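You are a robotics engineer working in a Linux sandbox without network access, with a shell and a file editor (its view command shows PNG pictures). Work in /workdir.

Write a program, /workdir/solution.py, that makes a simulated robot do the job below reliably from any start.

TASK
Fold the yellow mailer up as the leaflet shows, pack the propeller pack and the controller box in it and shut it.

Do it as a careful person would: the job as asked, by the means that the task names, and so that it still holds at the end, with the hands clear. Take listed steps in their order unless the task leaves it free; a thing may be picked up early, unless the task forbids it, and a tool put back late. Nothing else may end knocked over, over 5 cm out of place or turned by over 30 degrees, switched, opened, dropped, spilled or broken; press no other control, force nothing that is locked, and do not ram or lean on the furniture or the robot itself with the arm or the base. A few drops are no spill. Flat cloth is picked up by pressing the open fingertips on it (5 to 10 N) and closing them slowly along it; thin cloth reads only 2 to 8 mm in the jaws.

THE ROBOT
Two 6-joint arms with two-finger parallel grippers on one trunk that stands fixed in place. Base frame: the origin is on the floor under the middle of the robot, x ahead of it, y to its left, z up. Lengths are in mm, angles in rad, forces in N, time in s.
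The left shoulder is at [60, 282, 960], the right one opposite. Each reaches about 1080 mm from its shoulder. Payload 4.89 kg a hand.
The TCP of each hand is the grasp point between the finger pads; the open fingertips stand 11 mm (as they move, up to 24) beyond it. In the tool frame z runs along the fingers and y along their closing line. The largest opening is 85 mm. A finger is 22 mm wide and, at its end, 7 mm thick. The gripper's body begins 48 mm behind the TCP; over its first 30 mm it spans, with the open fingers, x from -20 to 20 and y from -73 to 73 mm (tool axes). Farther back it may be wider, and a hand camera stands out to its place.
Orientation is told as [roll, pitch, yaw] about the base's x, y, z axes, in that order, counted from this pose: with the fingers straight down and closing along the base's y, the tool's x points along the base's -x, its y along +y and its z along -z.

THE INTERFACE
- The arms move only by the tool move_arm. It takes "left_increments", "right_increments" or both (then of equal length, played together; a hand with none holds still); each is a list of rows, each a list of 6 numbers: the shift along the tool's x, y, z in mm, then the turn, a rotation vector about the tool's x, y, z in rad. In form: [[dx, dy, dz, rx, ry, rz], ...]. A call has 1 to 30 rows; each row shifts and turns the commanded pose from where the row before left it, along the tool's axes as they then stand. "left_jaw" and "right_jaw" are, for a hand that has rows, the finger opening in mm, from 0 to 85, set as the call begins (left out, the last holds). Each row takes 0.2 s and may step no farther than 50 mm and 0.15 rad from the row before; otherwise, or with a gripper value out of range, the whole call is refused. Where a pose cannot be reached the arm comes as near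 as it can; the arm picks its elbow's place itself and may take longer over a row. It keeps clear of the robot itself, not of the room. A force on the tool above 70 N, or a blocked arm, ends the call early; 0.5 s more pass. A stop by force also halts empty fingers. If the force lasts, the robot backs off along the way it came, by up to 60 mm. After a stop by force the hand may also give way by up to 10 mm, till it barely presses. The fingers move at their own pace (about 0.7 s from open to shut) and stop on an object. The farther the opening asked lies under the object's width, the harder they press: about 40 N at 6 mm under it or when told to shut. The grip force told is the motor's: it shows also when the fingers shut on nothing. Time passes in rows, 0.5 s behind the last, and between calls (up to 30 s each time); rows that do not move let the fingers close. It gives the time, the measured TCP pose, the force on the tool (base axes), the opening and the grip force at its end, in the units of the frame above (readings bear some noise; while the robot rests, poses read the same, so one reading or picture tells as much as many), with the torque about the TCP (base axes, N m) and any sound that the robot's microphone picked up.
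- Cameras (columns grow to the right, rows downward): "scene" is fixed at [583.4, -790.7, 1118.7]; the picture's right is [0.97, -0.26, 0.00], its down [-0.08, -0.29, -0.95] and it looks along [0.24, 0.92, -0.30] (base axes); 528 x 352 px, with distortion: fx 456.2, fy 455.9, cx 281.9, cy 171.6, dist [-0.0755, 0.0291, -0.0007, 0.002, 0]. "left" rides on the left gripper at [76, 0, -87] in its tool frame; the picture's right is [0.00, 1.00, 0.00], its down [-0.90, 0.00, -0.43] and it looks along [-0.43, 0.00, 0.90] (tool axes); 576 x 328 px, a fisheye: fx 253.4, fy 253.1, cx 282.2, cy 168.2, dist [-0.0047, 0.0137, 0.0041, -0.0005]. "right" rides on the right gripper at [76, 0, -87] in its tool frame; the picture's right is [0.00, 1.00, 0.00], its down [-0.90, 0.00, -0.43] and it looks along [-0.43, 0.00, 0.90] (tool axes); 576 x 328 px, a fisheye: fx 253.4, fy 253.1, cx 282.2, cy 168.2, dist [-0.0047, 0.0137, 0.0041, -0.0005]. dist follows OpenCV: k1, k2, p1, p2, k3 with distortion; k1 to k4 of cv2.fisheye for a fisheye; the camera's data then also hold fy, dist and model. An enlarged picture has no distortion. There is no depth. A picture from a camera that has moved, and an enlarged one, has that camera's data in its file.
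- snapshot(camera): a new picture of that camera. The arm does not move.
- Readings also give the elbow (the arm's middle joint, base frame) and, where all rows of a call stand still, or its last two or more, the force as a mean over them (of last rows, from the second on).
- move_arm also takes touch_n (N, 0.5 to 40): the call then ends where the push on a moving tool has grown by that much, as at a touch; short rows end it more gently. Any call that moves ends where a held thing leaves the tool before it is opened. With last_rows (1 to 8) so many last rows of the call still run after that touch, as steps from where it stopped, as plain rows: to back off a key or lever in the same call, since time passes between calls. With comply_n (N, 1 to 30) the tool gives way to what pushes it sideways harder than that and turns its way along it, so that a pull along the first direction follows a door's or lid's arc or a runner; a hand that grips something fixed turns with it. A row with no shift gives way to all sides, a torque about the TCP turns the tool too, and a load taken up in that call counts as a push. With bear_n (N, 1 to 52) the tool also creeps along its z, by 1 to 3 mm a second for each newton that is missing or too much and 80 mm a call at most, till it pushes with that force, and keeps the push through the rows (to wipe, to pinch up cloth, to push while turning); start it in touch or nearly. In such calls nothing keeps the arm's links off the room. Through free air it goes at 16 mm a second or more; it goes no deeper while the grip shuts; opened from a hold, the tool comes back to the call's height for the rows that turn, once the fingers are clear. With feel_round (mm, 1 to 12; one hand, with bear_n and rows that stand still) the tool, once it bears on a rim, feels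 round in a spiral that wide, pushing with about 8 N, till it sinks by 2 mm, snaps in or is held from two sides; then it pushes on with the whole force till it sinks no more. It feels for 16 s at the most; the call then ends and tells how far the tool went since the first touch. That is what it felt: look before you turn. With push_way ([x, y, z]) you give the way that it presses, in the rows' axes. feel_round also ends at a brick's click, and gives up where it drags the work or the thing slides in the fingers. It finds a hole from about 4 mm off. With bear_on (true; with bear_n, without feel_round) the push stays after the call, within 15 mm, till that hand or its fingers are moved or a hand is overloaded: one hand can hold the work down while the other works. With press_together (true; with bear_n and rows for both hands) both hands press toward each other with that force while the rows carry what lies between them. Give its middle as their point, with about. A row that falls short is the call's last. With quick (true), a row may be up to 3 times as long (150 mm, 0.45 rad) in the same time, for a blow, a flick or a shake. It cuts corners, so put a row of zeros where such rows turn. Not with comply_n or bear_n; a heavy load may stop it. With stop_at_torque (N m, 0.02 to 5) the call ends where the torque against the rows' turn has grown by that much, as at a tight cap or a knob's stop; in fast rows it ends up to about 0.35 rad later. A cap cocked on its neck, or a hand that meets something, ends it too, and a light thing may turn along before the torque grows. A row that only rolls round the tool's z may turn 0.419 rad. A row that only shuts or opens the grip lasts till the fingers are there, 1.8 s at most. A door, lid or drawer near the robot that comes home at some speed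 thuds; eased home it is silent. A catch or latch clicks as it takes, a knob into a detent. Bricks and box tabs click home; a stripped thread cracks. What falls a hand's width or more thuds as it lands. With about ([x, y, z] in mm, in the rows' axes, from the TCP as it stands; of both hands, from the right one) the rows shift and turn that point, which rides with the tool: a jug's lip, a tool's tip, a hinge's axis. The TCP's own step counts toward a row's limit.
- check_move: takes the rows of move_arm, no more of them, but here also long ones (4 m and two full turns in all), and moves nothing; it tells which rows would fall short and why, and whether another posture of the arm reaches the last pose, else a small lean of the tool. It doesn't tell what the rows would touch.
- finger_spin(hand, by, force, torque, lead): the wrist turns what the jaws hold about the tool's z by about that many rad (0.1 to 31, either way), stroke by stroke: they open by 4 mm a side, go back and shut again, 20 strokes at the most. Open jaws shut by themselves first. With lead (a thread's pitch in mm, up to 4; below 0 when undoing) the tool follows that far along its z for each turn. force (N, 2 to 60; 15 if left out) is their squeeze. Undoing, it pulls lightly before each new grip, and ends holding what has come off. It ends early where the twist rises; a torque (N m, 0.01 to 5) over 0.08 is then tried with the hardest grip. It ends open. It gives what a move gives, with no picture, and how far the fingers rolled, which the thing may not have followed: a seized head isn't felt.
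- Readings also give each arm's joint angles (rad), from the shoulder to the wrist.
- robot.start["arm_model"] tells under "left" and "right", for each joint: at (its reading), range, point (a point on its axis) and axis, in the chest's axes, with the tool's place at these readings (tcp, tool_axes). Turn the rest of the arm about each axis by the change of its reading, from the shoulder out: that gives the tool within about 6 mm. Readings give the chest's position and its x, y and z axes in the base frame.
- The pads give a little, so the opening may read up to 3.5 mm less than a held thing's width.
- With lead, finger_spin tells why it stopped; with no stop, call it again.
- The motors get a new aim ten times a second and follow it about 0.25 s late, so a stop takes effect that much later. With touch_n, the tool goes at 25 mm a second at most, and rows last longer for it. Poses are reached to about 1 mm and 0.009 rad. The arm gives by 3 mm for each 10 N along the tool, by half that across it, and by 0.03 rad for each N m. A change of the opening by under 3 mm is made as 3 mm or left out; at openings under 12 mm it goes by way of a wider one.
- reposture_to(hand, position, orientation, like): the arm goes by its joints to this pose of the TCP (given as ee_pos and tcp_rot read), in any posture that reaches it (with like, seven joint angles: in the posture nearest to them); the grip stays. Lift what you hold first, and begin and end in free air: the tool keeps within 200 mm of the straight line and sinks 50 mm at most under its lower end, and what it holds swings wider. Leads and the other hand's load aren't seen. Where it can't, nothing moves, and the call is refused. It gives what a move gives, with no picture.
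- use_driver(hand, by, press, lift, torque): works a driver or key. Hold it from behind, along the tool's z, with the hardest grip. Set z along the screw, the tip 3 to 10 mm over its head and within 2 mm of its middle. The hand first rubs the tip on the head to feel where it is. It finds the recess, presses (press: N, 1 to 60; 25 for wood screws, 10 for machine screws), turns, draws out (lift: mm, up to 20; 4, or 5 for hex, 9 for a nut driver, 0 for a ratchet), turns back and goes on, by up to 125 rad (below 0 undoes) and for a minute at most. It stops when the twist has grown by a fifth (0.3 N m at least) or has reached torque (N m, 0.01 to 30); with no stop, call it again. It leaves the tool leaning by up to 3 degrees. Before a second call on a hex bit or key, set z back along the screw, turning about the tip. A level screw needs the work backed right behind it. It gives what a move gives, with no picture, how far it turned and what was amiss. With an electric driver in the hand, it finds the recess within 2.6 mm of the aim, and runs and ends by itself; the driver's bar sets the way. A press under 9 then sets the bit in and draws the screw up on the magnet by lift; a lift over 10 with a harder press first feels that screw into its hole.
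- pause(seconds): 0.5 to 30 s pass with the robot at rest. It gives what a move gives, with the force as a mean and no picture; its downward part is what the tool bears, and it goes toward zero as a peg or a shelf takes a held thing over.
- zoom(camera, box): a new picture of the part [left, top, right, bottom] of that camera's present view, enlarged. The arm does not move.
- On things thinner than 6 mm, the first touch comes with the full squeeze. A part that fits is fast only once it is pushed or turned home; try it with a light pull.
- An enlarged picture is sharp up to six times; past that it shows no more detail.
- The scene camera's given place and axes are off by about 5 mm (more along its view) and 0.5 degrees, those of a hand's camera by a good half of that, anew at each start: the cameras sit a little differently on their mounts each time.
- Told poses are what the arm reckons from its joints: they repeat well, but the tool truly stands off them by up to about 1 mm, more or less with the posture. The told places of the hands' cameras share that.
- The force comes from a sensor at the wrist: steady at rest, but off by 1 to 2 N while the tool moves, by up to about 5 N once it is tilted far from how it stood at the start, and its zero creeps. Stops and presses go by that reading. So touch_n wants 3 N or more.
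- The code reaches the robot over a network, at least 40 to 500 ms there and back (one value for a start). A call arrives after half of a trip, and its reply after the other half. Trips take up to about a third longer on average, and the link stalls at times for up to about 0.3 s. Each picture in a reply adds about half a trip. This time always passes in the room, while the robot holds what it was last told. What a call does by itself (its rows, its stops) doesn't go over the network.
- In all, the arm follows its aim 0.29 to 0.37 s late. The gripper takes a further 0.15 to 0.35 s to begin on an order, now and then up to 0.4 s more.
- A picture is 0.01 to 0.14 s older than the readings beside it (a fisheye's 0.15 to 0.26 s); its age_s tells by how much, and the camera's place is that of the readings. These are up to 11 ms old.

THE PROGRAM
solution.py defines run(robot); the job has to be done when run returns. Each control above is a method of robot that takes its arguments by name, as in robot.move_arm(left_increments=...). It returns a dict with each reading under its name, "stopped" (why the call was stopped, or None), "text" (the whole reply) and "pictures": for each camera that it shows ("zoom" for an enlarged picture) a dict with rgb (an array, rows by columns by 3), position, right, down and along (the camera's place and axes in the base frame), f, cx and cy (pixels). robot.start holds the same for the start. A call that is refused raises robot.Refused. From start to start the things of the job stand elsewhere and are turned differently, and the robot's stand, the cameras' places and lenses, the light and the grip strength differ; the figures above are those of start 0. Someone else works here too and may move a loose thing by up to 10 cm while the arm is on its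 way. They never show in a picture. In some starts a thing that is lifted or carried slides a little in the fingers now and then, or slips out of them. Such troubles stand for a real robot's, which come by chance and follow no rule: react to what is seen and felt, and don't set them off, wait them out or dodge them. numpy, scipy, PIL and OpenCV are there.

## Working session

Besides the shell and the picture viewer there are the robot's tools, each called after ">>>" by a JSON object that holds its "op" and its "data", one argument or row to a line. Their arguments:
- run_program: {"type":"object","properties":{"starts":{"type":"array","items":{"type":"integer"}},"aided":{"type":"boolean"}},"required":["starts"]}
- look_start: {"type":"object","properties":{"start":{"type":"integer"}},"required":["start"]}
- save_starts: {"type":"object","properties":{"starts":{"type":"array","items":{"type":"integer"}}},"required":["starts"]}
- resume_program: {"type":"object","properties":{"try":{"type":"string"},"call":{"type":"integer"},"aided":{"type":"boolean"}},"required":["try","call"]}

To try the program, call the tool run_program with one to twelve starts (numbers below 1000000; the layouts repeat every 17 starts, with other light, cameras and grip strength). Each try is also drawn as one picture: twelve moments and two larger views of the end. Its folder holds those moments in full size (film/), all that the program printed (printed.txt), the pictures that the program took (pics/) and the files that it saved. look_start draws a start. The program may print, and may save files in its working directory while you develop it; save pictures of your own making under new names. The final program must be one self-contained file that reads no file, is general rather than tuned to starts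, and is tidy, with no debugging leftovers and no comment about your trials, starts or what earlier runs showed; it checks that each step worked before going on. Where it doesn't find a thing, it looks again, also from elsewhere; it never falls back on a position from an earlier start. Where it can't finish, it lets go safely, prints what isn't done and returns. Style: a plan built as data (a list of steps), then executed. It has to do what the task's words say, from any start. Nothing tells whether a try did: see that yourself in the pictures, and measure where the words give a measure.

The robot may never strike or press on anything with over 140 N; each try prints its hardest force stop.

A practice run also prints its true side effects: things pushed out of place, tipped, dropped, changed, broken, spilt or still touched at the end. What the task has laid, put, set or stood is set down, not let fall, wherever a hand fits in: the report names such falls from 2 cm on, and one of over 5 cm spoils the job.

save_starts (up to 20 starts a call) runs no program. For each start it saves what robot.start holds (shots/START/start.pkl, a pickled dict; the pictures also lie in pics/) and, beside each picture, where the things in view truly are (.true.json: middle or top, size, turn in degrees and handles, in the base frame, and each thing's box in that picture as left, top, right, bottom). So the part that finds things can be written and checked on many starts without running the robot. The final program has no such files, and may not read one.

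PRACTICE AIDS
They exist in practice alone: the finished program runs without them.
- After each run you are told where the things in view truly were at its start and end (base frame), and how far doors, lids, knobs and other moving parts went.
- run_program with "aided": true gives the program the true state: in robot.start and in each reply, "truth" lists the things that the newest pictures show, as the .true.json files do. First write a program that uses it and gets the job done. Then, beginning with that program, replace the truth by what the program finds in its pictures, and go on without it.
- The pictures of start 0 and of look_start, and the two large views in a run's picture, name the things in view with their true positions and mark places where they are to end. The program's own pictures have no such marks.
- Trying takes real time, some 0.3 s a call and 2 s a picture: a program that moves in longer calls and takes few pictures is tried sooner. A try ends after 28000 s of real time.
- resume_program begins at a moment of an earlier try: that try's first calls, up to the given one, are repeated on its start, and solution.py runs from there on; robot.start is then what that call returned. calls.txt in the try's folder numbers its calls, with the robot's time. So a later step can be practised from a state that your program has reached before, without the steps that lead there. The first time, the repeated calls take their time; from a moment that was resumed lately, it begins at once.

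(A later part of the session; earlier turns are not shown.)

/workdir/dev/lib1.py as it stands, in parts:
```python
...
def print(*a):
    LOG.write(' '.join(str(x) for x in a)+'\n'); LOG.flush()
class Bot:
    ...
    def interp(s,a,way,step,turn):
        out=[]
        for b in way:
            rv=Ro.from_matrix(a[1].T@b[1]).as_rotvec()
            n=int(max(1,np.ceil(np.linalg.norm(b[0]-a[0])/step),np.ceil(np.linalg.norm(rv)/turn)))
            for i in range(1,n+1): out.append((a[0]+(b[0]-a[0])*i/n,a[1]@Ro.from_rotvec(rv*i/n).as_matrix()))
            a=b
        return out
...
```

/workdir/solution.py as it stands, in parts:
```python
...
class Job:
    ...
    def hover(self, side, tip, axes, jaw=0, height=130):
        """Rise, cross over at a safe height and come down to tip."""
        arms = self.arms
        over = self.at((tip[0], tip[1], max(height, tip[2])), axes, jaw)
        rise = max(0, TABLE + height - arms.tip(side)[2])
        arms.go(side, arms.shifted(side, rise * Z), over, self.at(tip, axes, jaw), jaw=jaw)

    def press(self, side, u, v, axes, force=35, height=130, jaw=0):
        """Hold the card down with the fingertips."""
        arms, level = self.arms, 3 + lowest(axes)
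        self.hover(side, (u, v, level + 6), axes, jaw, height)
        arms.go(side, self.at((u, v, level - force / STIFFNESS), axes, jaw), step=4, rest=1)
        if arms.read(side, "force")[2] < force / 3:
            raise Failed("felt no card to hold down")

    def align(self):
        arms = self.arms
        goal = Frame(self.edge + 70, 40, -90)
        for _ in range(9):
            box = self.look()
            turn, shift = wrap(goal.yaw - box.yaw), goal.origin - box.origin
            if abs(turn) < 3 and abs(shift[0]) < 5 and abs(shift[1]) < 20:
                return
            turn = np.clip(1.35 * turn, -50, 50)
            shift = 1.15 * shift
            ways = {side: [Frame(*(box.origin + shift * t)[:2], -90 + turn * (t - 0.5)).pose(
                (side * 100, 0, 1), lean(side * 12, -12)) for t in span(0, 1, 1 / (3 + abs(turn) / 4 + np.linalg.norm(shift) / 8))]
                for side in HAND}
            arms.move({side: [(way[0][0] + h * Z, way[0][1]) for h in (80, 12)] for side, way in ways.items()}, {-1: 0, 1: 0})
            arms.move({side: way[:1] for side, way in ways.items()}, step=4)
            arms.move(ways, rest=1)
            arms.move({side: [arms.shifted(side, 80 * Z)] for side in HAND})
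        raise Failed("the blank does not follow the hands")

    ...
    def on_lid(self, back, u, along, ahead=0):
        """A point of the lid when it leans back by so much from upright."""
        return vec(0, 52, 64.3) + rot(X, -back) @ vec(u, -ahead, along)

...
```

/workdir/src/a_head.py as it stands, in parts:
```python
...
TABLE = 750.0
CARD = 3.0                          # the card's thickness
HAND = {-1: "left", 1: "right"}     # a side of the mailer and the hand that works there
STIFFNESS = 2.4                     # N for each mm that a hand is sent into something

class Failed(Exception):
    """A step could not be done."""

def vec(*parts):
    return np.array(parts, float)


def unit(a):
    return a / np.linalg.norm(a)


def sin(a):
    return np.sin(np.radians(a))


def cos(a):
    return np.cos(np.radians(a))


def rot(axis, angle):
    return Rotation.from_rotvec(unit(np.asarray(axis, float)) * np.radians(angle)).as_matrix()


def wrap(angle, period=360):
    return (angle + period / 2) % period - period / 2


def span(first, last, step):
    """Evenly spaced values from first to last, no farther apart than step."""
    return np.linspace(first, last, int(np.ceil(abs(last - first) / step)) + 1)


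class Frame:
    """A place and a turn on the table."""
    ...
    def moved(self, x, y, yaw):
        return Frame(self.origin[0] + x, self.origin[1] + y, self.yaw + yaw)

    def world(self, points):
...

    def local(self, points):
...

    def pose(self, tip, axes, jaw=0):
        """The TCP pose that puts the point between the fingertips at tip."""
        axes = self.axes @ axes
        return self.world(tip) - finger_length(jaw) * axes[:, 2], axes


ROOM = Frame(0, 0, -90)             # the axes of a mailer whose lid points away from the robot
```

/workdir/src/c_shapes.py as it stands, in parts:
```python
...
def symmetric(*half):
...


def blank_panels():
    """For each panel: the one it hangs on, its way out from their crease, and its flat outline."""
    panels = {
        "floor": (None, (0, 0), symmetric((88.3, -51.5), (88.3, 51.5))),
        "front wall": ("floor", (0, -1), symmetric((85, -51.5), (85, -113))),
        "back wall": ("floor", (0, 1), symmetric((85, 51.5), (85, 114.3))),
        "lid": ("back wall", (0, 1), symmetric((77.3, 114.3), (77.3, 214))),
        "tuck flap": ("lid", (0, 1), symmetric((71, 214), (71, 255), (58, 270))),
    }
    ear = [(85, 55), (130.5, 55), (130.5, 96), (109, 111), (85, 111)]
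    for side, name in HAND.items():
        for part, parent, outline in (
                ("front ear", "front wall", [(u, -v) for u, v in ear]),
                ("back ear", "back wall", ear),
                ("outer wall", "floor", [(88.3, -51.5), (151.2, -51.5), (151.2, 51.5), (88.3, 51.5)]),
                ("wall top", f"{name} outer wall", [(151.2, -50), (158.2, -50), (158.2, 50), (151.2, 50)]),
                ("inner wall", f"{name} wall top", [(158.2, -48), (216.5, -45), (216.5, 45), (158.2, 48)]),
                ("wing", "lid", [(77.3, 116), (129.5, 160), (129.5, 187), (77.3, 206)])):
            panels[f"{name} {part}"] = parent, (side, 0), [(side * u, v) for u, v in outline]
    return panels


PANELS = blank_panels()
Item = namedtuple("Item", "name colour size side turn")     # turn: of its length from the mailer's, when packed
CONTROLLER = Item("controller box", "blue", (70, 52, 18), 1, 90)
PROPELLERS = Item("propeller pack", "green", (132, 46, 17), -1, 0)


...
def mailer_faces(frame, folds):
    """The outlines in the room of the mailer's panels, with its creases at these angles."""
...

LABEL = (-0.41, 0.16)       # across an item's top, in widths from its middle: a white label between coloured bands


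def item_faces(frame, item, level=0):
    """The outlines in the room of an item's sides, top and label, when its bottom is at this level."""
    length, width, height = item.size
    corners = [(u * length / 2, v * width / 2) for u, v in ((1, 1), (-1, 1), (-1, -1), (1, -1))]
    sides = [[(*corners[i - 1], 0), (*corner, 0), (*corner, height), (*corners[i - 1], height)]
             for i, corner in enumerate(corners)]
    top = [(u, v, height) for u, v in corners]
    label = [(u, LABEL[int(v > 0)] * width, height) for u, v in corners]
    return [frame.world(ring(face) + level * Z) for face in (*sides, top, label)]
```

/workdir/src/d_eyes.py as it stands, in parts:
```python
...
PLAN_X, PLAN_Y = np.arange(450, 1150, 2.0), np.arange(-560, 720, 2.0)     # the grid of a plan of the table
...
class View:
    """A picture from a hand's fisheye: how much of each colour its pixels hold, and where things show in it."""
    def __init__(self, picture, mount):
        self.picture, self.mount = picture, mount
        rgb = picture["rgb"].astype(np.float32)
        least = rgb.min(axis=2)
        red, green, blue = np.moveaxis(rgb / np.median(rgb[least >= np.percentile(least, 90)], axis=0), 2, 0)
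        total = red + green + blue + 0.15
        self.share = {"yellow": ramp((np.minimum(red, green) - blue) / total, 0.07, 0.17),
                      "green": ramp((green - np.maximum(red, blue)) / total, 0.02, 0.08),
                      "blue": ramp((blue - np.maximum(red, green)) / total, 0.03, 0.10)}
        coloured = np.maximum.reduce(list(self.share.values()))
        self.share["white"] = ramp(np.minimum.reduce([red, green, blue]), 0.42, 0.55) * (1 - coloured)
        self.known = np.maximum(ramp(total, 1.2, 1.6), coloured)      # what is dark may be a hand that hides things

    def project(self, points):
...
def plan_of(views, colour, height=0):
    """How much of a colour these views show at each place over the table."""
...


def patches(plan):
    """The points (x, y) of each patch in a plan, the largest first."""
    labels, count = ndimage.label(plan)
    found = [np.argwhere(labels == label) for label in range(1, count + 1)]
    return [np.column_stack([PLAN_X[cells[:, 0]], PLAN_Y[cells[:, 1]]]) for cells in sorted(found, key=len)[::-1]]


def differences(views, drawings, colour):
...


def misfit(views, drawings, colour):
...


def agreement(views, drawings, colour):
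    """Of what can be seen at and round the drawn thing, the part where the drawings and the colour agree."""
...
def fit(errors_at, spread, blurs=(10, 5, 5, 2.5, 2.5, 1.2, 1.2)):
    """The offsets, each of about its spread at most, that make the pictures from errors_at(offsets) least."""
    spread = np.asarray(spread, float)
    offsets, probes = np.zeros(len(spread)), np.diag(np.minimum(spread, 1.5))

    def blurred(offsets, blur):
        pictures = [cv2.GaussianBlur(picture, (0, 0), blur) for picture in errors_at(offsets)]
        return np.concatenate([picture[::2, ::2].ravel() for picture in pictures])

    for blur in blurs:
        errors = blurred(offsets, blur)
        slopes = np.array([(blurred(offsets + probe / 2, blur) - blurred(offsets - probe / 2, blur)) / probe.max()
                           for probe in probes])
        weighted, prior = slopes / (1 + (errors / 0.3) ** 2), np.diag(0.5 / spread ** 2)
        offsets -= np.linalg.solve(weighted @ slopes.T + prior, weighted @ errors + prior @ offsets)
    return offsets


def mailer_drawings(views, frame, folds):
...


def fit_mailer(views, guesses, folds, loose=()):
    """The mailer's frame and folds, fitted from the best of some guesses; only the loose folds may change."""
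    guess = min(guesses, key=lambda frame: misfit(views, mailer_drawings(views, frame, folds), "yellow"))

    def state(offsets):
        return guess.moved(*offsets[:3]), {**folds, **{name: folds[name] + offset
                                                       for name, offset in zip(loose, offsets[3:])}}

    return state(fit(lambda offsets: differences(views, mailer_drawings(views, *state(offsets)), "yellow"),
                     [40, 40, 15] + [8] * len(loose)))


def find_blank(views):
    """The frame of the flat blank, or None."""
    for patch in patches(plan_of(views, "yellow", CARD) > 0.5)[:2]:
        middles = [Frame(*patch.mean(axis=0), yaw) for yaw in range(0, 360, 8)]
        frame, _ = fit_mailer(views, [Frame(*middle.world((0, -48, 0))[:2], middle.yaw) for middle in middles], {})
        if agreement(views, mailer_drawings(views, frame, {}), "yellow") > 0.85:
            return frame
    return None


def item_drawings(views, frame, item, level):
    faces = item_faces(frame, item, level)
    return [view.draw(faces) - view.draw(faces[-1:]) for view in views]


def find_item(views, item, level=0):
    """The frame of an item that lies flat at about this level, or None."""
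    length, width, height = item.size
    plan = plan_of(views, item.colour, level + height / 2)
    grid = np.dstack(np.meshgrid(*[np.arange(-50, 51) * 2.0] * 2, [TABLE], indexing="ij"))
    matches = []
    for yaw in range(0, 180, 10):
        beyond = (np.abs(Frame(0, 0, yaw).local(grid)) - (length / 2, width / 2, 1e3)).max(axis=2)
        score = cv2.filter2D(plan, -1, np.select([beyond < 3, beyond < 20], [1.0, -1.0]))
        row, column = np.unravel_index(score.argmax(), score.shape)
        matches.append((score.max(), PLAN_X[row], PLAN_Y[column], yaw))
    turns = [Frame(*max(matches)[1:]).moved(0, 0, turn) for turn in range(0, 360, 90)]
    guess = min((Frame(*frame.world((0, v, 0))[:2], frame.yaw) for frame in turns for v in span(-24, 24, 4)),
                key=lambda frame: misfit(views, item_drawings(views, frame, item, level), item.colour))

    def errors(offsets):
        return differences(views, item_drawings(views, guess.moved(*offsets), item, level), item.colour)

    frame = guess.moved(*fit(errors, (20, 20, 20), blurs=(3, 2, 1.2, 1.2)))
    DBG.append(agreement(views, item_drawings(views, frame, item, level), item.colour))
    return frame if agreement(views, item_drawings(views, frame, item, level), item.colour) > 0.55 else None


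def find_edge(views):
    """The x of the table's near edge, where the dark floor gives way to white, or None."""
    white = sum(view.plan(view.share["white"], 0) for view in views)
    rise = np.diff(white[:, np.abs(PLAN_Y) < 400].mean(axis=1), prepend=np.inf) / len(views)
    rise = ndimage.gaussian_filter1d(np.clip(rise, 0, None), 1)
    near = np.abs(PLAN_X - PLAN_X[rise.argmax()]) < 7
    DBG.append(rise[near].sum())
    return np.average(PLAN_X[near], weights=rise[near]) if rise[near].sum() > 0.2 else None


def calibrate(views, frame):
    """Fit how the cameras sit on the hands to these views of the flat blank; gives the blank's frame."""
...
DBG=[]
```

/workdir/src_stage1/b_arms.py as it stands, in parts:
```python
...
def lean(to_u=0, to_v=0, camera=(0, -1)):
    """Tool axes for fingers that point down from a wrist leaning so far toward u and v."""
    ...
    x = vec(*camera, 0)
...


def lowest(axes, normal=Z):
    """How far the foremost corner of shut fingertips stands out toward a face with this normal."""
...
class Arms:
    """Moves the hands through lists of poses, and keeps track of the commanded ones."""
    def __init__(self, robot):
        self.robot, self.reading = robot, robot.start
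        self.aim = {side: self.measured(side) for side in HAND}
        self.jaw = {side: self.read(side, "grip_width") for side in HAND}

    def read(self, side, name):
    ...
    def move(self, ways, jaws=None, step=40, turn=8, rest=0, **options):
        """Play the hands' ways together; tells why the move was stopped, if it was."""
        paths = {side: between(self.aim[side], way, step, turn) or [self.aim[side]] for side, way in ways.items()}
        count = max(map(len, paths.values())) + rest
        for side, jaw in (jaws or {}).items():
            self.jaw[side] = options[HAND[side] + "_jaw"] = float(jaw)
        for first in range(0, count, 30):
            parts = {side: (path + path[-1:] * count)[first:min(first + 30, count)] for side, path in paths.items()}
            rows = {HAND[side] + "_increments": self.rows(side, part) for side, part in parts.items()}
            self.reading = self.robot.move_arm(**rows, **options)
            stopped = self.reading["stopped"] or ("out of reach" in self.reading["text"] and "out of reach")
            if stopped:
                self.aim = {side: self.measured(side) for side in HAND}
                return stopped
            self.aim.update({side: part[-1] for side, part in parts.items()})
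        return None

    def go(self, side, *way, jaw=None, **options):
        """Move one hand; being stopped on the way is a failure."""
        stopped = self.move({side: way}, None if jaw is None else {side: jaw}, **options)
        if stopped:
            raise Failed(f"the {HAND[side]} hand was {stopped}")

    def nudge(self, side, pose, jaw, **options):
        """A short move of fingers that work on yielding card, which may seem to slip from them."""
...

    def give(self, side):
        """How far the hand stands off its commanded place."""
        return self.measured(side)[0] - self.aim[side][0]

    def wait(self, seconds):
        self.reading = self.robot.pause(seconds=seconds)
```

```bash
cd /workdir; cp -r src src_stage2; python3 - <<'E'
s=open('src/d_eyes.py').read()
s=s.replace("    DBG.append(agreement(views, item_drawings(views, frame, item, level), item.colour))\n","").replace("    DBG.append(rise[near].sum())\n","").replace("DBG=[]\n","")
s=s.replace('''        coloured = np.maximum.reduce(list(self.share.values()))
''','''        coloured = np.maximum.reduce(list(self.share.values()))
        enclosed = ndimage.binary_erosion(ndimage.binary_fill_holes(self.share["yellow"] > 0.5))
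        self.share["yellow"][enclosed] = 1                            # what lies in the mailer counts as part of it
''')
i=s.index('def fit_mailer'); k=s.index('def item_drawings')
s=s[:i]+'''def fit_mailer(views, guesses, folds, loose=()):
    """The mailer's frame and folds, fitted from the best of some guesses; only the loose folds may change."""
    guess = min(guesses, key=lambda frame: misfit(views, mailer_drawings(views, frame, folds), "yellow"))

    def state(offsets):
        return guess.moved(*offsets[:3]), {**folds, **{name: folds[name] + offset
                                                       for name, offset in zip(loose, offsets[3:])}}

    return state(fit(lambda offsets: differences(views, mailer_drawings(views, *state(offsets)), "yellow"),
                     [40, 40, 15] + [8] * len(loose)))


def find_blank(views):
    """The frame of the flat blank, or None."""
    for patch in patches(plan_of(views, "yellow", CARD) > 0.5)[:2]:
        middles = [Frame(*patch.mean(axis=0), yaw) for yaw in range(0, 360, 8)]
        frame, _ = fit_mailer(views, [Frame(*middle.world((0, -48, 0))[:2], middle.yaw) for middle in middles], {})
        if agreement(views, mailer_drawings(views, frame, {}), "yellow") > 0.85:
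            return frame
    return None


def follow_mailer(views, frame, folds, loose):
    """The frame and the loose folds of a mailer that was last seen about so, or None."""
    shifts = span(-100, 100, 25)
    around = [frame.moved(x, y, yaw) for x in shifts for y in shifts for yaw in (-20, 0, 20)]
    for guesses in ([frame], around):
        place, angles = fit_mailer(views, guesses, folds)
        for name in loose:      # of angles that look alike, the expected one is taken
            angles[name] = min(range(-10, 131, 10), key=lambda angle: 0.6 * abs(angle - folds[name]) + misfit(
                views, mailer_drawings(views, place, {**angles, name: angle}), "yellow"))
        place, angles = fit_mailer(views, [place], angles, loose) if loose else (place, angles)
        if agreement(views, mailer_drawings(views, place, angles), "yellow") > 0.88:
            return place, angles
    return None


'''+s[k:]
s=s.replace('''def patches(plan):''','''def covered(faces):
    """The places of a plan that lie under these faces."""
    plan = np.zeros((len(PLAN_X), len(PLAN_Y)), np.uint8)
    for face in faces:
        cv2.fillPoly(plan, [np.int32((face[:, 1::-1] - (PLAN_Y[0], PLAN_X[0])) / 2)], 1)
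    return plan > 0


def patches(plan):''')
open('src/d_eyes.py','w').write(s)
s=open('src/c_shapes.py').read()
s=s.replace('''Item = namedtuple("Item", "name colour size side turn")     # turn: of its length from the mailer's, when packed
CONTROLLER = Item("controller box", "blue", (70, 52, 18), 1, 90)
PROPELLERS = Item("propeller pack", "green", (132, 46, 17), -1, 0)
''','''Item = namedtuple("Item", "name colour size level turn")    # level and turn: how it lies in the mailer
CONTROLLER = Item("controller box", "blue", (70, 52, 18), CARD, 90)
PROPELLERS = Item("propeller pack", "green", (132, 46, 17), CARD + 18, 0)
LABEL = (-0.41, 0.16)       # across an item's top, in widths from its middle: a white label between coloured bands
''').replace('''LABEL = (-0.41, 0.16)       # across an item's top, in widths from its middle: a white label between coloured bands


def item_faces''','def item_faces')
open('src/c_shapes.py','w').write(s)
s=open('src/a_head.py').read()
s=s.replace('''STIFFNESS = 2.4''','''SHOULDER = {-1: (60, 282, 960), 1: (60, -282, 960)}
STIFFNESS = 2.4''')
s=s.replace('''    def pose(self, tip''','''    def facing(self, point):
        """This frame or its half turn, whichever has the point behind it."""
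        return self.moved(0, 0, 180 if self.local(point)[0] > 0 else 0)

    def pose(self, tip''')
open('src/a_head.py','w').write(s)
E
cat > src/e_job.py <<'E'


# ---------------------------------------------------------------- the job

# Pairs of hand poses (tip and axes in ROOM) from which the table is searched.
OUTLOOKS = [
    {-1: ((-300, 600, 400), lean(0, -3)), 1: ((200, 600, 400), lean(0, -3))},
    {-1: ((-330, 760, 350), lean(-12, 0, camera=(-1, 0))), 1: ((260, 760, 350), lean(12, 0, camera=(1, 0)))},
    {-1: ((-170, 680, 300), lean(-8, -8)), 1: ((110, 680, 300), lean(8, -8))},
    {-1: ((-420, 780, 300), lean(0, -12)), 1: ((330, 780, 300), lean(0, -12))},
    {-1: ((-230, 820, 300), lean(0, -12)), 1: ((110, 820, 300), lean(0, -12))},
]


class Job:
    def __init__(self, robot):
        self.robot, self.arms = robot, Arms(robot)
        self.mounts = {side: np.zeros(6) for side in HAND}      # how each camera sits off its told place
        self.edge = self.bare = None                            # the table's near edge and a plan of its bare parts
        self.box, self.folds = None, {}                         # the mailer's frame and the angles of its creases
        self.items = {}                                         # the items' frames
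        self.holding = set()                                    # the hands that grip the mailer
        self.loads = {}                                         # for a hand that carries an item: it and the grasp

    # ------------------------------------------------------------ moving about

    def at(self, tip, axes, jaw=0):
        return self.box.pose(tip, axes, jaw)

    def risen(self, side, height):
        """The hand's pose straight above where it is, with its tip at least so high over the table."""
        return self.arms.shifted(side, max(0, TABLE + height - self.arms.tip(side)[2]) * Z)

    def hover(self, side, tip, axes, jaw=0, height=130):
        """Rise, cross over at a safe height and come down to tip."""
        over = self.at((tip[0], tip[1], max(height, tip[2])), axes, jaw)
        self.arms.go(side, self.risen(side, height), over, self.at(tip, axes, jaw), jaw=jaw)

    def aside(self, side):
        """Take a free hand out of the other's way."""
        self.hover(side, (side * 250, -30, 150), lean(side * 20, 0, camera=(side, 0)), height=150)

    def press(self, side, u, v, axes, height, jaw=0, force=35):
        """Hold the card down with the fingertips."""
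        level = CARD + lowest(axes)
        self.hover(side, (u, v, level + 6), axes, jaw, height)
        self.arms.go(side, self.at((u, v, level - force / STIFFNESS), axes, jaw), step=4, rest=1)
        require(self.arms.read(side, "force")[2] > force / 3, "there is no card to hold down")

    def hold(self, side):
        """Grip the front wall with this hand alone and bear down on it."""
        arms, axes = self.arms, lean(side * 25, 0, camera=(side, 0))
        if side in self.holding:
            return
        self.release(-side)
        self.aside(-side)
        z, jaw = (47, 22) if self.folds.get(f"{HAND[side]} outer wall") else (34, 30)
        self.hover(side, (side * 200, -53, 110), axes, jaw, height=110)
        arms.go(side, self.at((side * 50, -53, 100), axes, jaw), self.at((side * 50, -53, 75), axes, jaw))
        arms.go(side, self.at((side * 32, -52, z), axes, jaw), step=15)
        self.holding.add(side)
        arms.go(side, jaw=0, rest=4)
        arms.go(side, arms.shifted(side, -5 * Z), step=3, rest=1)
        require(1.5 < arms.read(side, "grip_width") < 8, "the fingers missed the front wall")

    def release(self, *sides):
        """Let go of the mailer and draw the fingers back."""
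        arms, sides = self.arms, self.holding.intersection(sides)
        if sides:
            arms.move({side: [arms.shifted(side, 4.5 * Z)] for side in sides})
            arms.move({side: [] for side in sides}, {side: 24 for side in sides}, rest=3)
            arms.move({side: [arms.shifted(side, -70 * arms.aim[side][1][:, 2])] for side in sides})
            self.holding -= sides

    def withdraw(self):
        """Set down what is carried, let go of the mailer and lift both hands clear."""
        arms = self.arms
        self.release(*HAND)
        for side in list(self.loads):
            self.unload(side)
        arms.move({side: [arms.shifted(side, -40 * arms.aim[side][1][:, 2])]
                   for side in HAND if arms.tip(side)[2] < TABLE + 240} or {1: []})
        arms.move({side: [self.risen(side, 270)] for side in HAND})
        arms.move({side: [ROOM.pose(*pose)] for side, pose in OUTLOOKS[0].items()})

    # ------------------------------------------------------------ looking

    def view(self, side):
        return View(self.robot.snapshot(camera=HAND[side])["pictures"][HAND[side]], self.mounts[side])

    def views_from(self, poses):
        self.arms.move({side: [self.risen(side, 260), ROOM.pose(*pose)] for side, pose in poses.items()},
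                       {side: 0 for side in poses}, rest=3)
        return [self.view(side) for side in poses]

    def search(self, what, find, views=(), least=1):
        """What find makes of some views, or else of new ones from more and more outlooks; and those views."""
        found = find(views) if views else None
        if found is None:
            views = []
            for count, poses in enumerate(OUTLOOKS, 1):
                views += self.views_from(poses)
                found = find(views) if count >= least else None
                if found is not None:
                    break
        require(found is not None, f"the {what} is not to be seen")
        return found, views

    def survey(self):
        """Find the flat blank, the table's edge and the items, and learn how the cameras sit."""
        frame, views = self.search("blank", find_blank, least=3)
        self.box, self.bare = calibrate(views, frame), plan_of(views, "white") > 0.5
        self.edge, _ = self.search("table's edge", find_edge, views)
        for item in (CONTROLLER, PROPELLERS):
            self.items[item], _ = self.search(item.name, lambda views: find_item(views, item), views)

    def inspect(self, side, expected=None, slack=20):
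        """Look at the mailer with a free hand, note its place, and check the expected angles of some folds."""
        expected = expected or {}
        for v in (0, -60):
            self.hover(side, (side * 110, v, 260), lean(side * 18, 0, camera=(side, 0)), height=260)
            self.arms.go(side, rest=2)
            views = [self.view(side)]
            found = follow_mailer(views, self.box, {**self.folds, **expected}, list(expected))
            if found:
                break
        require(found, "the mailer does not look as it should")
        self.box, self.folds = found
        for name, angle in expected.items():
            require(abs(self.folds[name] - angle) < slack, f"the {name} stands at {self.folds[name]:.0f} degrees")
        return views

    # ------------------------------------------------------------ carrying the items

    def side_of(self, item):
        return -1 if self.items[item].origin[1] > 40 else 1

    def pick(self, side, item):
        """Take an item across its width, from the side of the shoulder, and lift it a little."""
        arms, width = self.arms, item.size[1]
        for _ in range(5):
            frame = self.items[item].facing(SHOULDER[side])
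            toward = frame.local(SHOULDER[side])[:2]
            tilt = unit(toward) * np.clip((np.linalg.norm(toward) - 850) / 4, 0, 25)
            axes = lean(tilt[0], np.clip(tilt[1], -7, 7), camera=(-1, 0))
            height = max(45, min(110, arms.tip(side)[2] - TABLE))
            arms.go(side, *[frame.pose((0, 0, z), axes, width) for z in (height, 45)], jaw=85, rest=3)
            self.items[item], _ = self.search(item.name, lambda views: find_item(views, item), [self.view(side)])
            seen = self.items[item]
            if np.linalg.norm(seen.origin - frame.origin) < 8 and abs(wrap(seen.yaw - frame.yaw, 180)) < 8:
                break
        else:
            raise Failed(f"the {item.name} does not stay where it is seen")
        frame = Frame(*seen.origin[:2], frame.yaw + wrap(seen.yaw - frame.yaw, 180))
        arms.go(side, *[frame.pose((0, 0, z), axes, width) for z in (30, 6)], jaw=width + 22, step=10, rest=1)
        self.loads[side] = item, axes
        arms.go(side, jaw=width - 3, rest=4)
        self.carry(side, (frame, 25))
        return frame

    def carry(self, side, *way, **options):
        """Take the item in this hand through frames, each with the level of its bottom."""
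        item, axes = self.loads[side]
        width = item.size[1]
        self.arms.go(side, *[frame.pose((0, 0, 6 + level), axes, width) for frame, level in way], **options)
        self.items[item] = way[-1][0]
        require(width - 2 < self.arms.read(side, "grip_width") < width + 4, f"the {item.name} is not in the fingers")

    def set_down(self, side, frame, level):
        """Lower the carried item until it rests at this level, and let go of it."""
        arms, (item, _) = self.arms, self.loads[side]
        self.carry(side, (frame, level + 12), step=12, rest=1)
        require(arms.read(side, "force")[2] < 8, f"the {item.name} does not go down")
        self.carry(side, (frame, level - 0.5), step=4, rest=2)
        arms.go(side, jaw=item.size[1] + 7, rest=3)
        del self.loads[side]
        arms.go(side, self.risen(side, 110), step=25)

    def unload(self, side):
        """Put back on the table, beside the mailer, what a hand may still carry."""
        arms, (item, _) = self.arms, self.loads[side]
        frame = self.items[item]
        if arms.read(side, "grip_width") > item.size[1] - 2:
            arms.move({side: [self.risen(side, 85)]})
            arms.move({side: [arms.shifted(side, (frame.origin - arms.tip(side)) * (1, 1, 0))]})
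            arms.move({side: [arms.shifted(side, (TABLE + 6 - arms.tip(side)[2]) * Z)]}, step=10, touch_n=6)
        arms.move({side: []}, {side: item.size[1] + 12}, rest=3)
        del self.loads[side]

    # ------------------------------------------------------------ making ready

    def next_stage(self, box):
        """Where one stroke takes the blank on its way to lie with its front wall over the table's edge."""
        turn = wrap(ROOM.yaw - box.yaw)
        step = np.clip(turn, -37, 37)
        return Frame(self.edge + 70 + min(abs(turn - step), 70), 40, box.yaw + step)

    def working_room(self):
        """A plan of where the blank will pass and the hands will work low over the table."""
        faces, box = [], self.box
        for _ in range(6):
            stage = self.next_stage(box)
            for part in span(0, 1, 0.125):
                faces += mailer_faces(box.moved(*(stage.origin - box.origin)[:2] * part, (stage.yaw - box.yaw) * part), {})
            box = stage
        faces.append(box.world([(u, v, 0) for u, v in symmetric((280, -120), (280, 120))]))
        return ndimage.distance_transform_edt(~covered(faces)) * 2 < 20

    def park(self, item):
        """If an item lies in the way or far off, move it to a bare place beside the working room."""
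        side, busy = self.side_of(item), self.working_room()
        frame, (length, width, _) = self.items[item], item.size
        place = covered(item_faces(frame, item))
        if not (busy & place).any() and np.linalg.norm(frame.local(SHOULDER[side])[:2]) < 860:
            return
        free = (self.bare | ndimage.binary_dilation(place, iterations=8)) & ~busy
        spots = np.argwhere(ndimage.minimum_filter(free, (length // 2 + 12, width // 2 + 24)))
        spots = np.column_stack([PLAN_X[spots[:, 0]], PLAN_Y[spots[:, 1]]])
        spots = spots[(np.linalg.norm(spots - SHOULDER[side][:2], axis=1) < 855) & (side * (40 - spots[:, 1]) > 260)]
        if len(spots):
            goal = Frame(*min(spots, key=lambda spot: np.linalg.norm(spot - (self.edge + 200, 40 - side * 370))), 0)
            self.pick(side, item)
            self.carry(side, (goal, 25), step=30)
            self.set_down(side, goal, 0)

    def align(self):
        """Slide the blank, stroke by stroke under both hands' fingertips, to the table's edge."""
        arms = self.arms
        for _ in range(10):
            box, stage = self.box, self.next_stage(self.box)
            turn, shift = stage.yaw - box.yaw, stage.origin - box.origin
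            if abs(turn) < 3 and abs(shift[0]) < 5 and abs(shift[1]) < 20:
                return
            turn, shift = 1.35 * turn, shift + np.clip(0.15 * shift, -8, 8)
            parts = span(0, 1, 1 / (3 + abs(turn) / 4 + np.linalg.norm(shift) / 8))
            frames = [Frame(*(box.origin + shift * part)[:2], ROOM.yaw + turn * (part - 0.5)) for part in parts]
            ways = {side: [frame.pose((side * 100, 0, 1), lean(side * 12, -12)) for frame in frames] for side in HAND}
            arms.together({side: [(way[0][0] + z * Z, way[0][1]) for z in (110, 12)] for side, way in ways.items()},
                          {side: 0 for side in HAND})
            arms.together({side: way[:1] for side, way in ways.items()}, step=4)
            arms.together(ways, rest=1)
            self.box, _ = self.search("blank", find_blank, self.views_from(OUTLOOKS[2]))
        raise Failed("the blank does not follow the hands")

    # ------------------------------------------------------------ folding the tray
    # A crease keeps a little over half of its deepest bend, so each one is bent far past square.

    def back_wall(self):
        """Tip the blank over the table's edge, get a finger under the lid, and swing lid and back wall over."""
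        arms = self.arms

        def arc(angle):
            u, radius = np.interp(angle, (80, 112), (-48, -20)), np.interp(angle, (80, 112), (190, 50))
            axes = lean(np.interp(angle, (45, 100), (-50, -25)),
                        np.interp(angle, (30, 90, 120, 150), (0, 30, 30, 15)), camera=(1, 0))
            return self.at((u, 51.5 + radius * cos(angle), 1.5 + radius * sin(angle)), axes)

        self.hover(1, (30, -102, 12), lean(15, -10), height=90)
        arms.go(1, self.at((30, -102, -8), lean(15, -10)), step=4, rest=1)
        place, axes = arc(6)
        arms.go(-1, *[(place + self.box.axes @ (-70, 0, z), axes) for z in (120, 10)], arc(6), jaw=0)
        self.press(1, 0, -25, lean(0, -50), height=40, jaw=85)
        arms.go(-1, *map(arc, span(6, 80, 7)), *map(arc, span(84, 153, 4)))
        arms.wait(10)
        way_out = [self.at(tip, lean(-35, 15, camera=(1, 0))) for tip in ((-35, 75, 60), (-70, 105, 60), (-190, 105, 70))]
        arms.go(-1, *map(arc, span(153, 120, 7)), *way_out, self.at((-230, -40, 100), lean(-20, -20)))
        self.folds["lid"] = -4
        self.inspect(-1, {"back wall": 84})

    def front_wall(self):
        """Lift the front wall from below, where it stands out over the table's edge."""
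        arms, axes = self.arms, lean(-20, -40)

        def arc(angle):
            radius = 54 if angle < 32 else 50
            return self.at((-45, -51.5, 1.5) + rot(X, -angle) @ (0, -radius, -9), axes)

        self.aside(-1)
        self.press(1, 30, 22, lean(15, -8), height=60)
        self.hover(-1, (-45, -135, -22), axes, height=60)
        arms.go(-1, self.at((-45, -108, -22), axes), *map(arc, span(-10, 30, 8)), *map(arc, span(35, 160, 6)), step=10)
        arms.wait(10)
        arms.go(-1, *map(arc, span(150, 70, 15)), self.at((-45, -110, 110), axes), self.at((-180, -80, 150), axes))
        self.inspect(-1, {"front wall": 88})

    def ear(self, side, end):
        """Sweep in the ear at this side of the back (1) or front (-1) wall."""
        def arc(angle):
            out, back = 35 * cos(angle) + 10 * sin(angle), 10 * cos(angle) - 35 * sin(angle)
            axes = lean(side * 48, -end * np.interp(angle, (60, 150), (0, 30)), camera=(side, 0))
            return self.at((side * (85 + out), end * (52.5 + back), 15), axes)

        def off(angle, out, up):
            place, axes = arc(angle)
            return place + self.box.axes @ (side * out, 0, up), axes

        self.arms.go(side, off(-32, 55, 90), off(-32, 45, 20), jaw=0)
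        self.arms.go(side, *map(arc, span(-32, 164, 9)), rest=10)
        self.arms.go(side, *map(arc, span(164, 60, 15)), off(60, 50, 90))

    def ears(self, side):
        self.hold(-side)
        self.aside(side)
        for end in (1, -1):
            self.ear(side, end)
        self.inspect(side, {f"{HAND[side]} {end} ear": 88 for end in ("back", "front")}, slack=35)

    def square_back(self, side):
        """Push the back wall upright again, which has given way while its ears were bent."""
        def at(u, v, z):
            return self.at((side * u, v, z), lean(side * 58, 0, camera=(side, 0)))

        self.hold(-side)
        self.aside(side)
        self.arms.go(side, at(180, 85, 90), at(110, 85, 36), at(72, 85, 36))
        self.arms.go(side, at(72, 63, 36), step=5, rest=3)
        self.arms.go(side, at(72, 80, 36), at(180, 80, 80))
        self.folds["back wall"] = 87
        self.inspect(side, {"lid": -10})

    def side_wall(self, side):
        """Raise a side wall, roll it over the ears and pinch it shut; the hand goes on holding it."""
        arms = self.arms
        self.hold(-side)
        self.aside(side)
        place, axes = arms.aim[-side]

        def tilt(angle):
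            foot, turn = self.box.world((-side * 90, 0, 0)), rot(-side * self.box.axes[:, 1], angle)
            return foot + turn @ (place + 4 * Z - foot), turn @ axes

        def rise(angle):
            radius = np.interp(angle, (30, 70), (114, 99))
            out, up = radius * cos(angle) + 9 * sin(angle), radius * sin(angle) - 9 * cos(angle)
            return self.at((side * (88.3 + out), 0, 1.5 + up), lean(side * np.interp(angle, (30, 90), (45, 25))))

        def roll(angle, jaw=0):
            radius = 36 + jaw / 10
            out, up = radius * cos(angle) + 8 * sin(angle) + jaw / 2, radius * sin(angle) - 3 * cos(angle)
            return self.at((side * (88.3 + out), 0, 64.5 + up), lean(side * np.interp(angle, (105, 150), (25, 5))), jaw)

        self.hover(side, (side * 245, 0, 16), lean(side * 45), height=90)
        arms.go(-side, *map(tilt, span(0, 13, 2)))
        arms.go(side, rise(11))
        arms.go(-side, *map(tilt, span(13, 0, 2)), (place, axes))
        arms.go(side, *map(rise, span(11, 90, 6)), *map(roll, span(96, 152, 6)))
        self.holding.add(side)
        for jaw in (21, 42, 62):
            arms.go(side, roll(152, jaw), jaw=jaw, step=6, rest=2)
        arms.go(side, self.at((side * 80, 0, 60), lean(side * 3), 62), self.at((side * 76, 0, 42), lean(), 62), step=6)
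        for jaw, z in ((42, 38), (42, 20), (32, 18), (24, 18), (18, 18), (13, 18)):
            arms.nudge(side, self.at((side * (91.5 - jaw / 2), 0, z), lean(), jaw), jaw, step=4, rest=2)
        arms.nudge(side, self.at((side * 84.8, 0, 14), lean(), 9), 0, step=2, rest=3)
        require(7.5 < arms.read(side, "grip_width") < 12, f"the {HAND[side]} wall is not three layers thick")
        self.folds.update({f"{HAND[side]} {part}": 90
                           for part in ("outer wall", "wall top", "inner wall", "front ear", "back ear")})
        self.release(-side)
        self.inspect(-side)

    def seat(self, side):
        """Press a side wall's top down, so that its tab snaps into the floor."""
        arms, axes = self.arms, lean(side * 5)
        self.release(*HAND)
        self.aside(-side)
        self.hover(side, (side * 84, 0, 76), axes, height=100)
        arms.go(side, self.at((side * 84, 0, 58), axes), step=3, rest=4)
        height = arms.tip(side)[2] - TABLE
        self.hover(side, (side * 180, -30, 130), axes)
        require(62 < height < 68.5, f"the {HAND[side]} wall is {height:.0f} mm high")
        self.inspect(side, {f"{HAND[side]} outer wall": 90})

    # ------------------------------------------------------------ packing

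    def inside(self, item, views):
        """Whether these views show the item lying in the mailer."""
        frame = find_item(views, item, item.level)
        return frame is not None and (np.abs(self.box.local(frame.origin)[:2]) < (45, 30)).all()

    def pack(self, item):
        arms, side = self.arms, self.side_of(item)
        if self.inside(item, self.inspect(-side)):
            return
        self.aside(side)
        self.pick(side, item)
        beside = Frame(*self.box.world((side * 250, -5, 0))[:2], self.box.yaw + item.turn).facing(SHOULDER[side])
        self.carry(side, (beside, 25), step=30)
        self.inspect(-side)
        self.aside(-side)
        self.carry(side, (beside, 80), rest=3)
        seen = find_item([self.view(side)], item, 80)
        require(seen is not None, f"the {item.name} hangs askew in the fingers")
        slid = beside.local(seen.origin)[0]
        require(abs(slid) < item.size[0] / 3, f"the {item.name} has slid in the fingers")
        goal = Frame(*self.box.world((0, -5, 0))[:2], self.box.yaw + item.turn).facing(SHOULDER[side])
        goal = Frame(*goal.world((-slid, 0, 0))[:2], goal.yaw)
        self.carry(side, (goal, 80), step=30)
        self.items[item] = beside
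        self.set_down(side, goal, item.level)
        self.aside(side)
        require(self.inside(item, self.inspect(side)), f"the {item.name} is not in the mailer")

    # ------------------------------------------------------------ shutting

    def lid_back(self):
        """How far the open lid leans back from upright."""
        return 90 - self.folds["back wall"] - self.folds["lid"]

    @staticmethod
    def on_lid(back, u, along, ahead=0):
        """A point of the lid when it leans back by so much from upright."""
        return vec(0, 52, 64.3) + rot(X, -back) @ (u, -ahead, along)

    def tuck_flap(self):
        """Pinch the tuck flap and turn it forward, then push it on round with one finger."""
        arms = self.arms
        self.hold(-1)
        self.aside(1)
        back = self.lid_back()
        crease = self.on_lid(back, 25, 99.7)

        def grip(angle, jaw=3):
            turn = rot(X, angle)
            return self.at(crease + 32 * turn[:, 2], turn @ lean(camera=(1, 0)), jaw)

        def push(angle):
            turn, tilt = rot(X, angle), rot(X, np.interp(angle, (70, 135), (70, 40)))
            return self.at(crease + turn @ (0, 1.5, 38) - 30 * tilt[:, 1], tilt @ lean(camera=(1, 0)), 60)

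        place, axes = grip(15)
        arms.go(1, *[(place + self.box.axes @ (u, 10, 0), axes) for u in (220, 0)], jaw=80)
        arms.nudge(1, grip(15), 0, rest=5)
        require(1.5 < arms.read(1, "grip_width") < 8, "the fingers missed the tuck flap")
        arms.go(1, *map(grip, span(15, 70, 5)))
        arms.go(1, jaw=60, rest=4)
        arms.nudge(1, push(70), 60, step=10)
        arms.go(1, *map(push, span(70, 150, 6)), rest=8)
        arms.go(1, *map(push, span(150, 70, 14)))
        arms.go(1, arms.shifted(1, -70 * arms.aim[1][1][:, 2]))
        self.inspect(1, {"tuck flap": 86, "lid": 90 - self.folds["back wall"] - back})

    def wing(self, side):
        """Sweep a wing of the lid forward and round, then pinch it against the lid."""
        arms = self.arms
        self.hold(-side)
        self.aside(side)
        back = self.lid_back()
        axes = rot(X, -back) @ lean(side * 55, 0, camera=(side, 0))

        def at(out, ahead, along, jaw=50):
            return self.at(self.on_lid(back, side * (83.3 + out), along, ahead - jaw / 2), axes, jaw)

        def arc(angle):
            radius, along = np.interp(angle, (70, 110), (44, 32)), np.interp(angle, (70, 110), (42, 52))
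            ahead = radius * sin(angle) - 1.5 * cos(angle) - np.interp(angle, (80, 100), (7, 0))
            return at(radius * cos(angle) + 1.5 * sin(angle), ahead, along)

        arms.go(side, at(130, -30, 110), at(44, -30, 42), jaw=50)
        arms.go(side, *map(arc, span(0, 140, 8)), step=10)
        arms.nudge(side, at(-30, 13.5, 52, 15), 15, rest=12)
        arms.go(side, jaw=50, rest=3)
        arms.nudge(side, at(-10, 30, 52), 50, step=10)
        arms.go(side, at(40, 30, 70), at(130, 30, 110))
        self.inspect(side, {f"{HAND[side]} wing": 88, "lid": 90 - self.folds["back wall"] - back})

    def shut(self):
        """Bring the lid down with one hand while the other steers the tuck flap in behind the front wall."""
        arms, front = self.arms, lean(20, -45, camera=(0, 1))
        self.release(*HAND)
        self.aside(-1)
        start = self.lid_back()

        def behind(back, gap=0):
            axes, normal = lean(np.interp(back, (-60, 10), (-22, -38)), 8), rot(X, -back) @ Y
            tip = self.on_lid(back, 0, np.interp(back, (-60, -30), (72, 86)))
            return self.at(tip + (1.5 + lowest(axes, normal) + gap) * normal, axes)

        def before(back, bend):
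            turn, along = rot(X, bend - back), np.interp(back, (-64, -52), (28, 35))
            return self.at(self.on_lid(back, 0, 99.7) + turn @ (0, 1.5 + lowest(front, turn[:, 1]), along), front)

        self.hover(1, (20, -52, 72), front, height=110)
        arms.go(1, self.at((20, -52, 57), front), step=4, rest=1)
        place, axes = behind(start, 20)
        arms.go(-1, (place + self.box.axes @ (-150, 10, 10), axes), (place, axes), jaw=0)
        arms.go(-1, *map(behind, span(start, -46, 4)), step=8, rest=10)
        arms.go(-1, *map(behind, span(-46, -28, 4)))
        way = (20, -52, 67), (10, -62, 76), (0, -95, 95), (0, -80, 160)
        arms.go(1, *[self.at(tip, front) for tip in way], before(-28, 55))
        arms.go(1, *[before(-28, bend) for bend in span(55, 110, 8)], step=8)
        backs = span(-28, -64, 2)
        arms.together({-1: [behind(back) for back in backs],
                       1: [before(back, np.interp(back, (-45, -28), (118, 110))) for back in backs]})
        arms.go(1, self.at((0, -110, 110), front), self.at((150, -110, 150), front))
        arms.go(-1, *map(behind, span(-64, -95, 3)), rest=4)
        self.aside(-1)
        self.inspect(1, {"lid": 90}, slack=8)


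Step = namedtuple("Step", "what action arguments")

MAKING_READY = [
    Step("find the blank and the items", Job.survey, ()),
    Step("move the controller box out of the way", Job.park, (CONTROLLER,)),
    Step("move the propeller pack out of the way", Job.park, (PROPELLERS,)),
    Step("slide the blank to the table's edge", Job.align, ()),
]
PLAN = 2 * MAKING_READY + [         # the second round sees to whatever has been shifted in the first
    Step("raise the back wall", Job.back_wall, ()),
    Step("raise the front wall", Job.front_wall, ()),
    Step("fold in the left ears", Job.ears, (-1,)),
    Step("fold in the right ears", Job.ears, (1,)),
    Step("square the back wall", Job.square_back, (1,)),
    Step("roll the right wall over its ears", Job.side_wall, (1,)),
    Step("roll the left wall over its ears", Job.side_wall, (-1,)),
    Step("lock the left wall", Job.seat, (-1,)),
    Step("lock the right wall", Job.seat, (1,)),
    Step("pack the controller box", Job.pack, (CONTROLLER,)),
    Step("pack the propeller pack", Job.pack, (PROPELLERS,)),
    Step("fold the tuck flap", Job.tuck_flap, ()),
    Step("fold the right wing", Job.wing, (1,)),
    Step("fold the left wing", Job.wing, (-1,)),
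    Step("shut the lid", Job.shut, ()),
]
TRIES = 3


def execute(job, plan):
    """Work through a plan, with a few tries for each step; gives the steps that are not done."""
    for number, step in enumerate(plan):
        for _ in range(TRIES):
            try:
                step.action(job, *step.arguments)
                break
            except (Failed, job.robot.Refused) as trouble:
                print(f"Trouble with '{step.what}': {trouble}")
                job.withdraw()
        else:
            return plan[number:]
    job.withdraw()
    return []


def run(robot):
    left = execute(Job(robot), PLAN)
    print("Not done: " + "; ".join(step.what for step in left) if left else "The mailer is packed and shut.")
E
python3 - <<'E'
s=open('/workdir/src/a_head.py').read()
s=s.replace('''def vec(*parts):''','''def require(holds, trouble):
    if not holds:
        raise Failed(trouble)


def vec(*parts):''')
open('/workdir/src/a_head.py','w').write(s)
s=open('/workdir/src/b_arms.py').read()
s=s.replace('''    def go(self, side, *way, jaw=None, **options):
        """Move one hand; being stopped on the way is a failure."""
        stopped = self.move({side: way}, None if jaw is None else {side: jaw}, **options)
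        if stopped:
            raise Failed(f"the {HAND[side]} hand was {stopped}")
''','''    def together(self, ways, jaws=None, **options):
        """Move the hands; being stopped on the way is a failure."""
        stopped = self.move(ways, jaws, **options)
        require(not stopped, stopped)

    def go(self, side, *way, jaw=None, **options):
        self.together({side: way}, None if jaw is None else {side: jaw}, **options)
''').replace('''        if stopped:
            raise Failed(f"the {HAND[side]} hand was {stopped}")

    def shifted''','''        require(not stopped, stopped)

    def shifted''')
i=s.index('    def give'); k=s.index('    def wait')
s=s[:i]+s[k:]
open('/workdir/src/b_arms.py','w').write(s.rstrip()+'\n')
E
tail -3 src/b_arms.py; head -5 src/c_shapes.py
```

```text
    def wait(self, seconds):
        self.reading = self.robot.pause(seconds=seconds)


# ---------------------------------------------------------------- the things

def symmetric(*half):
```

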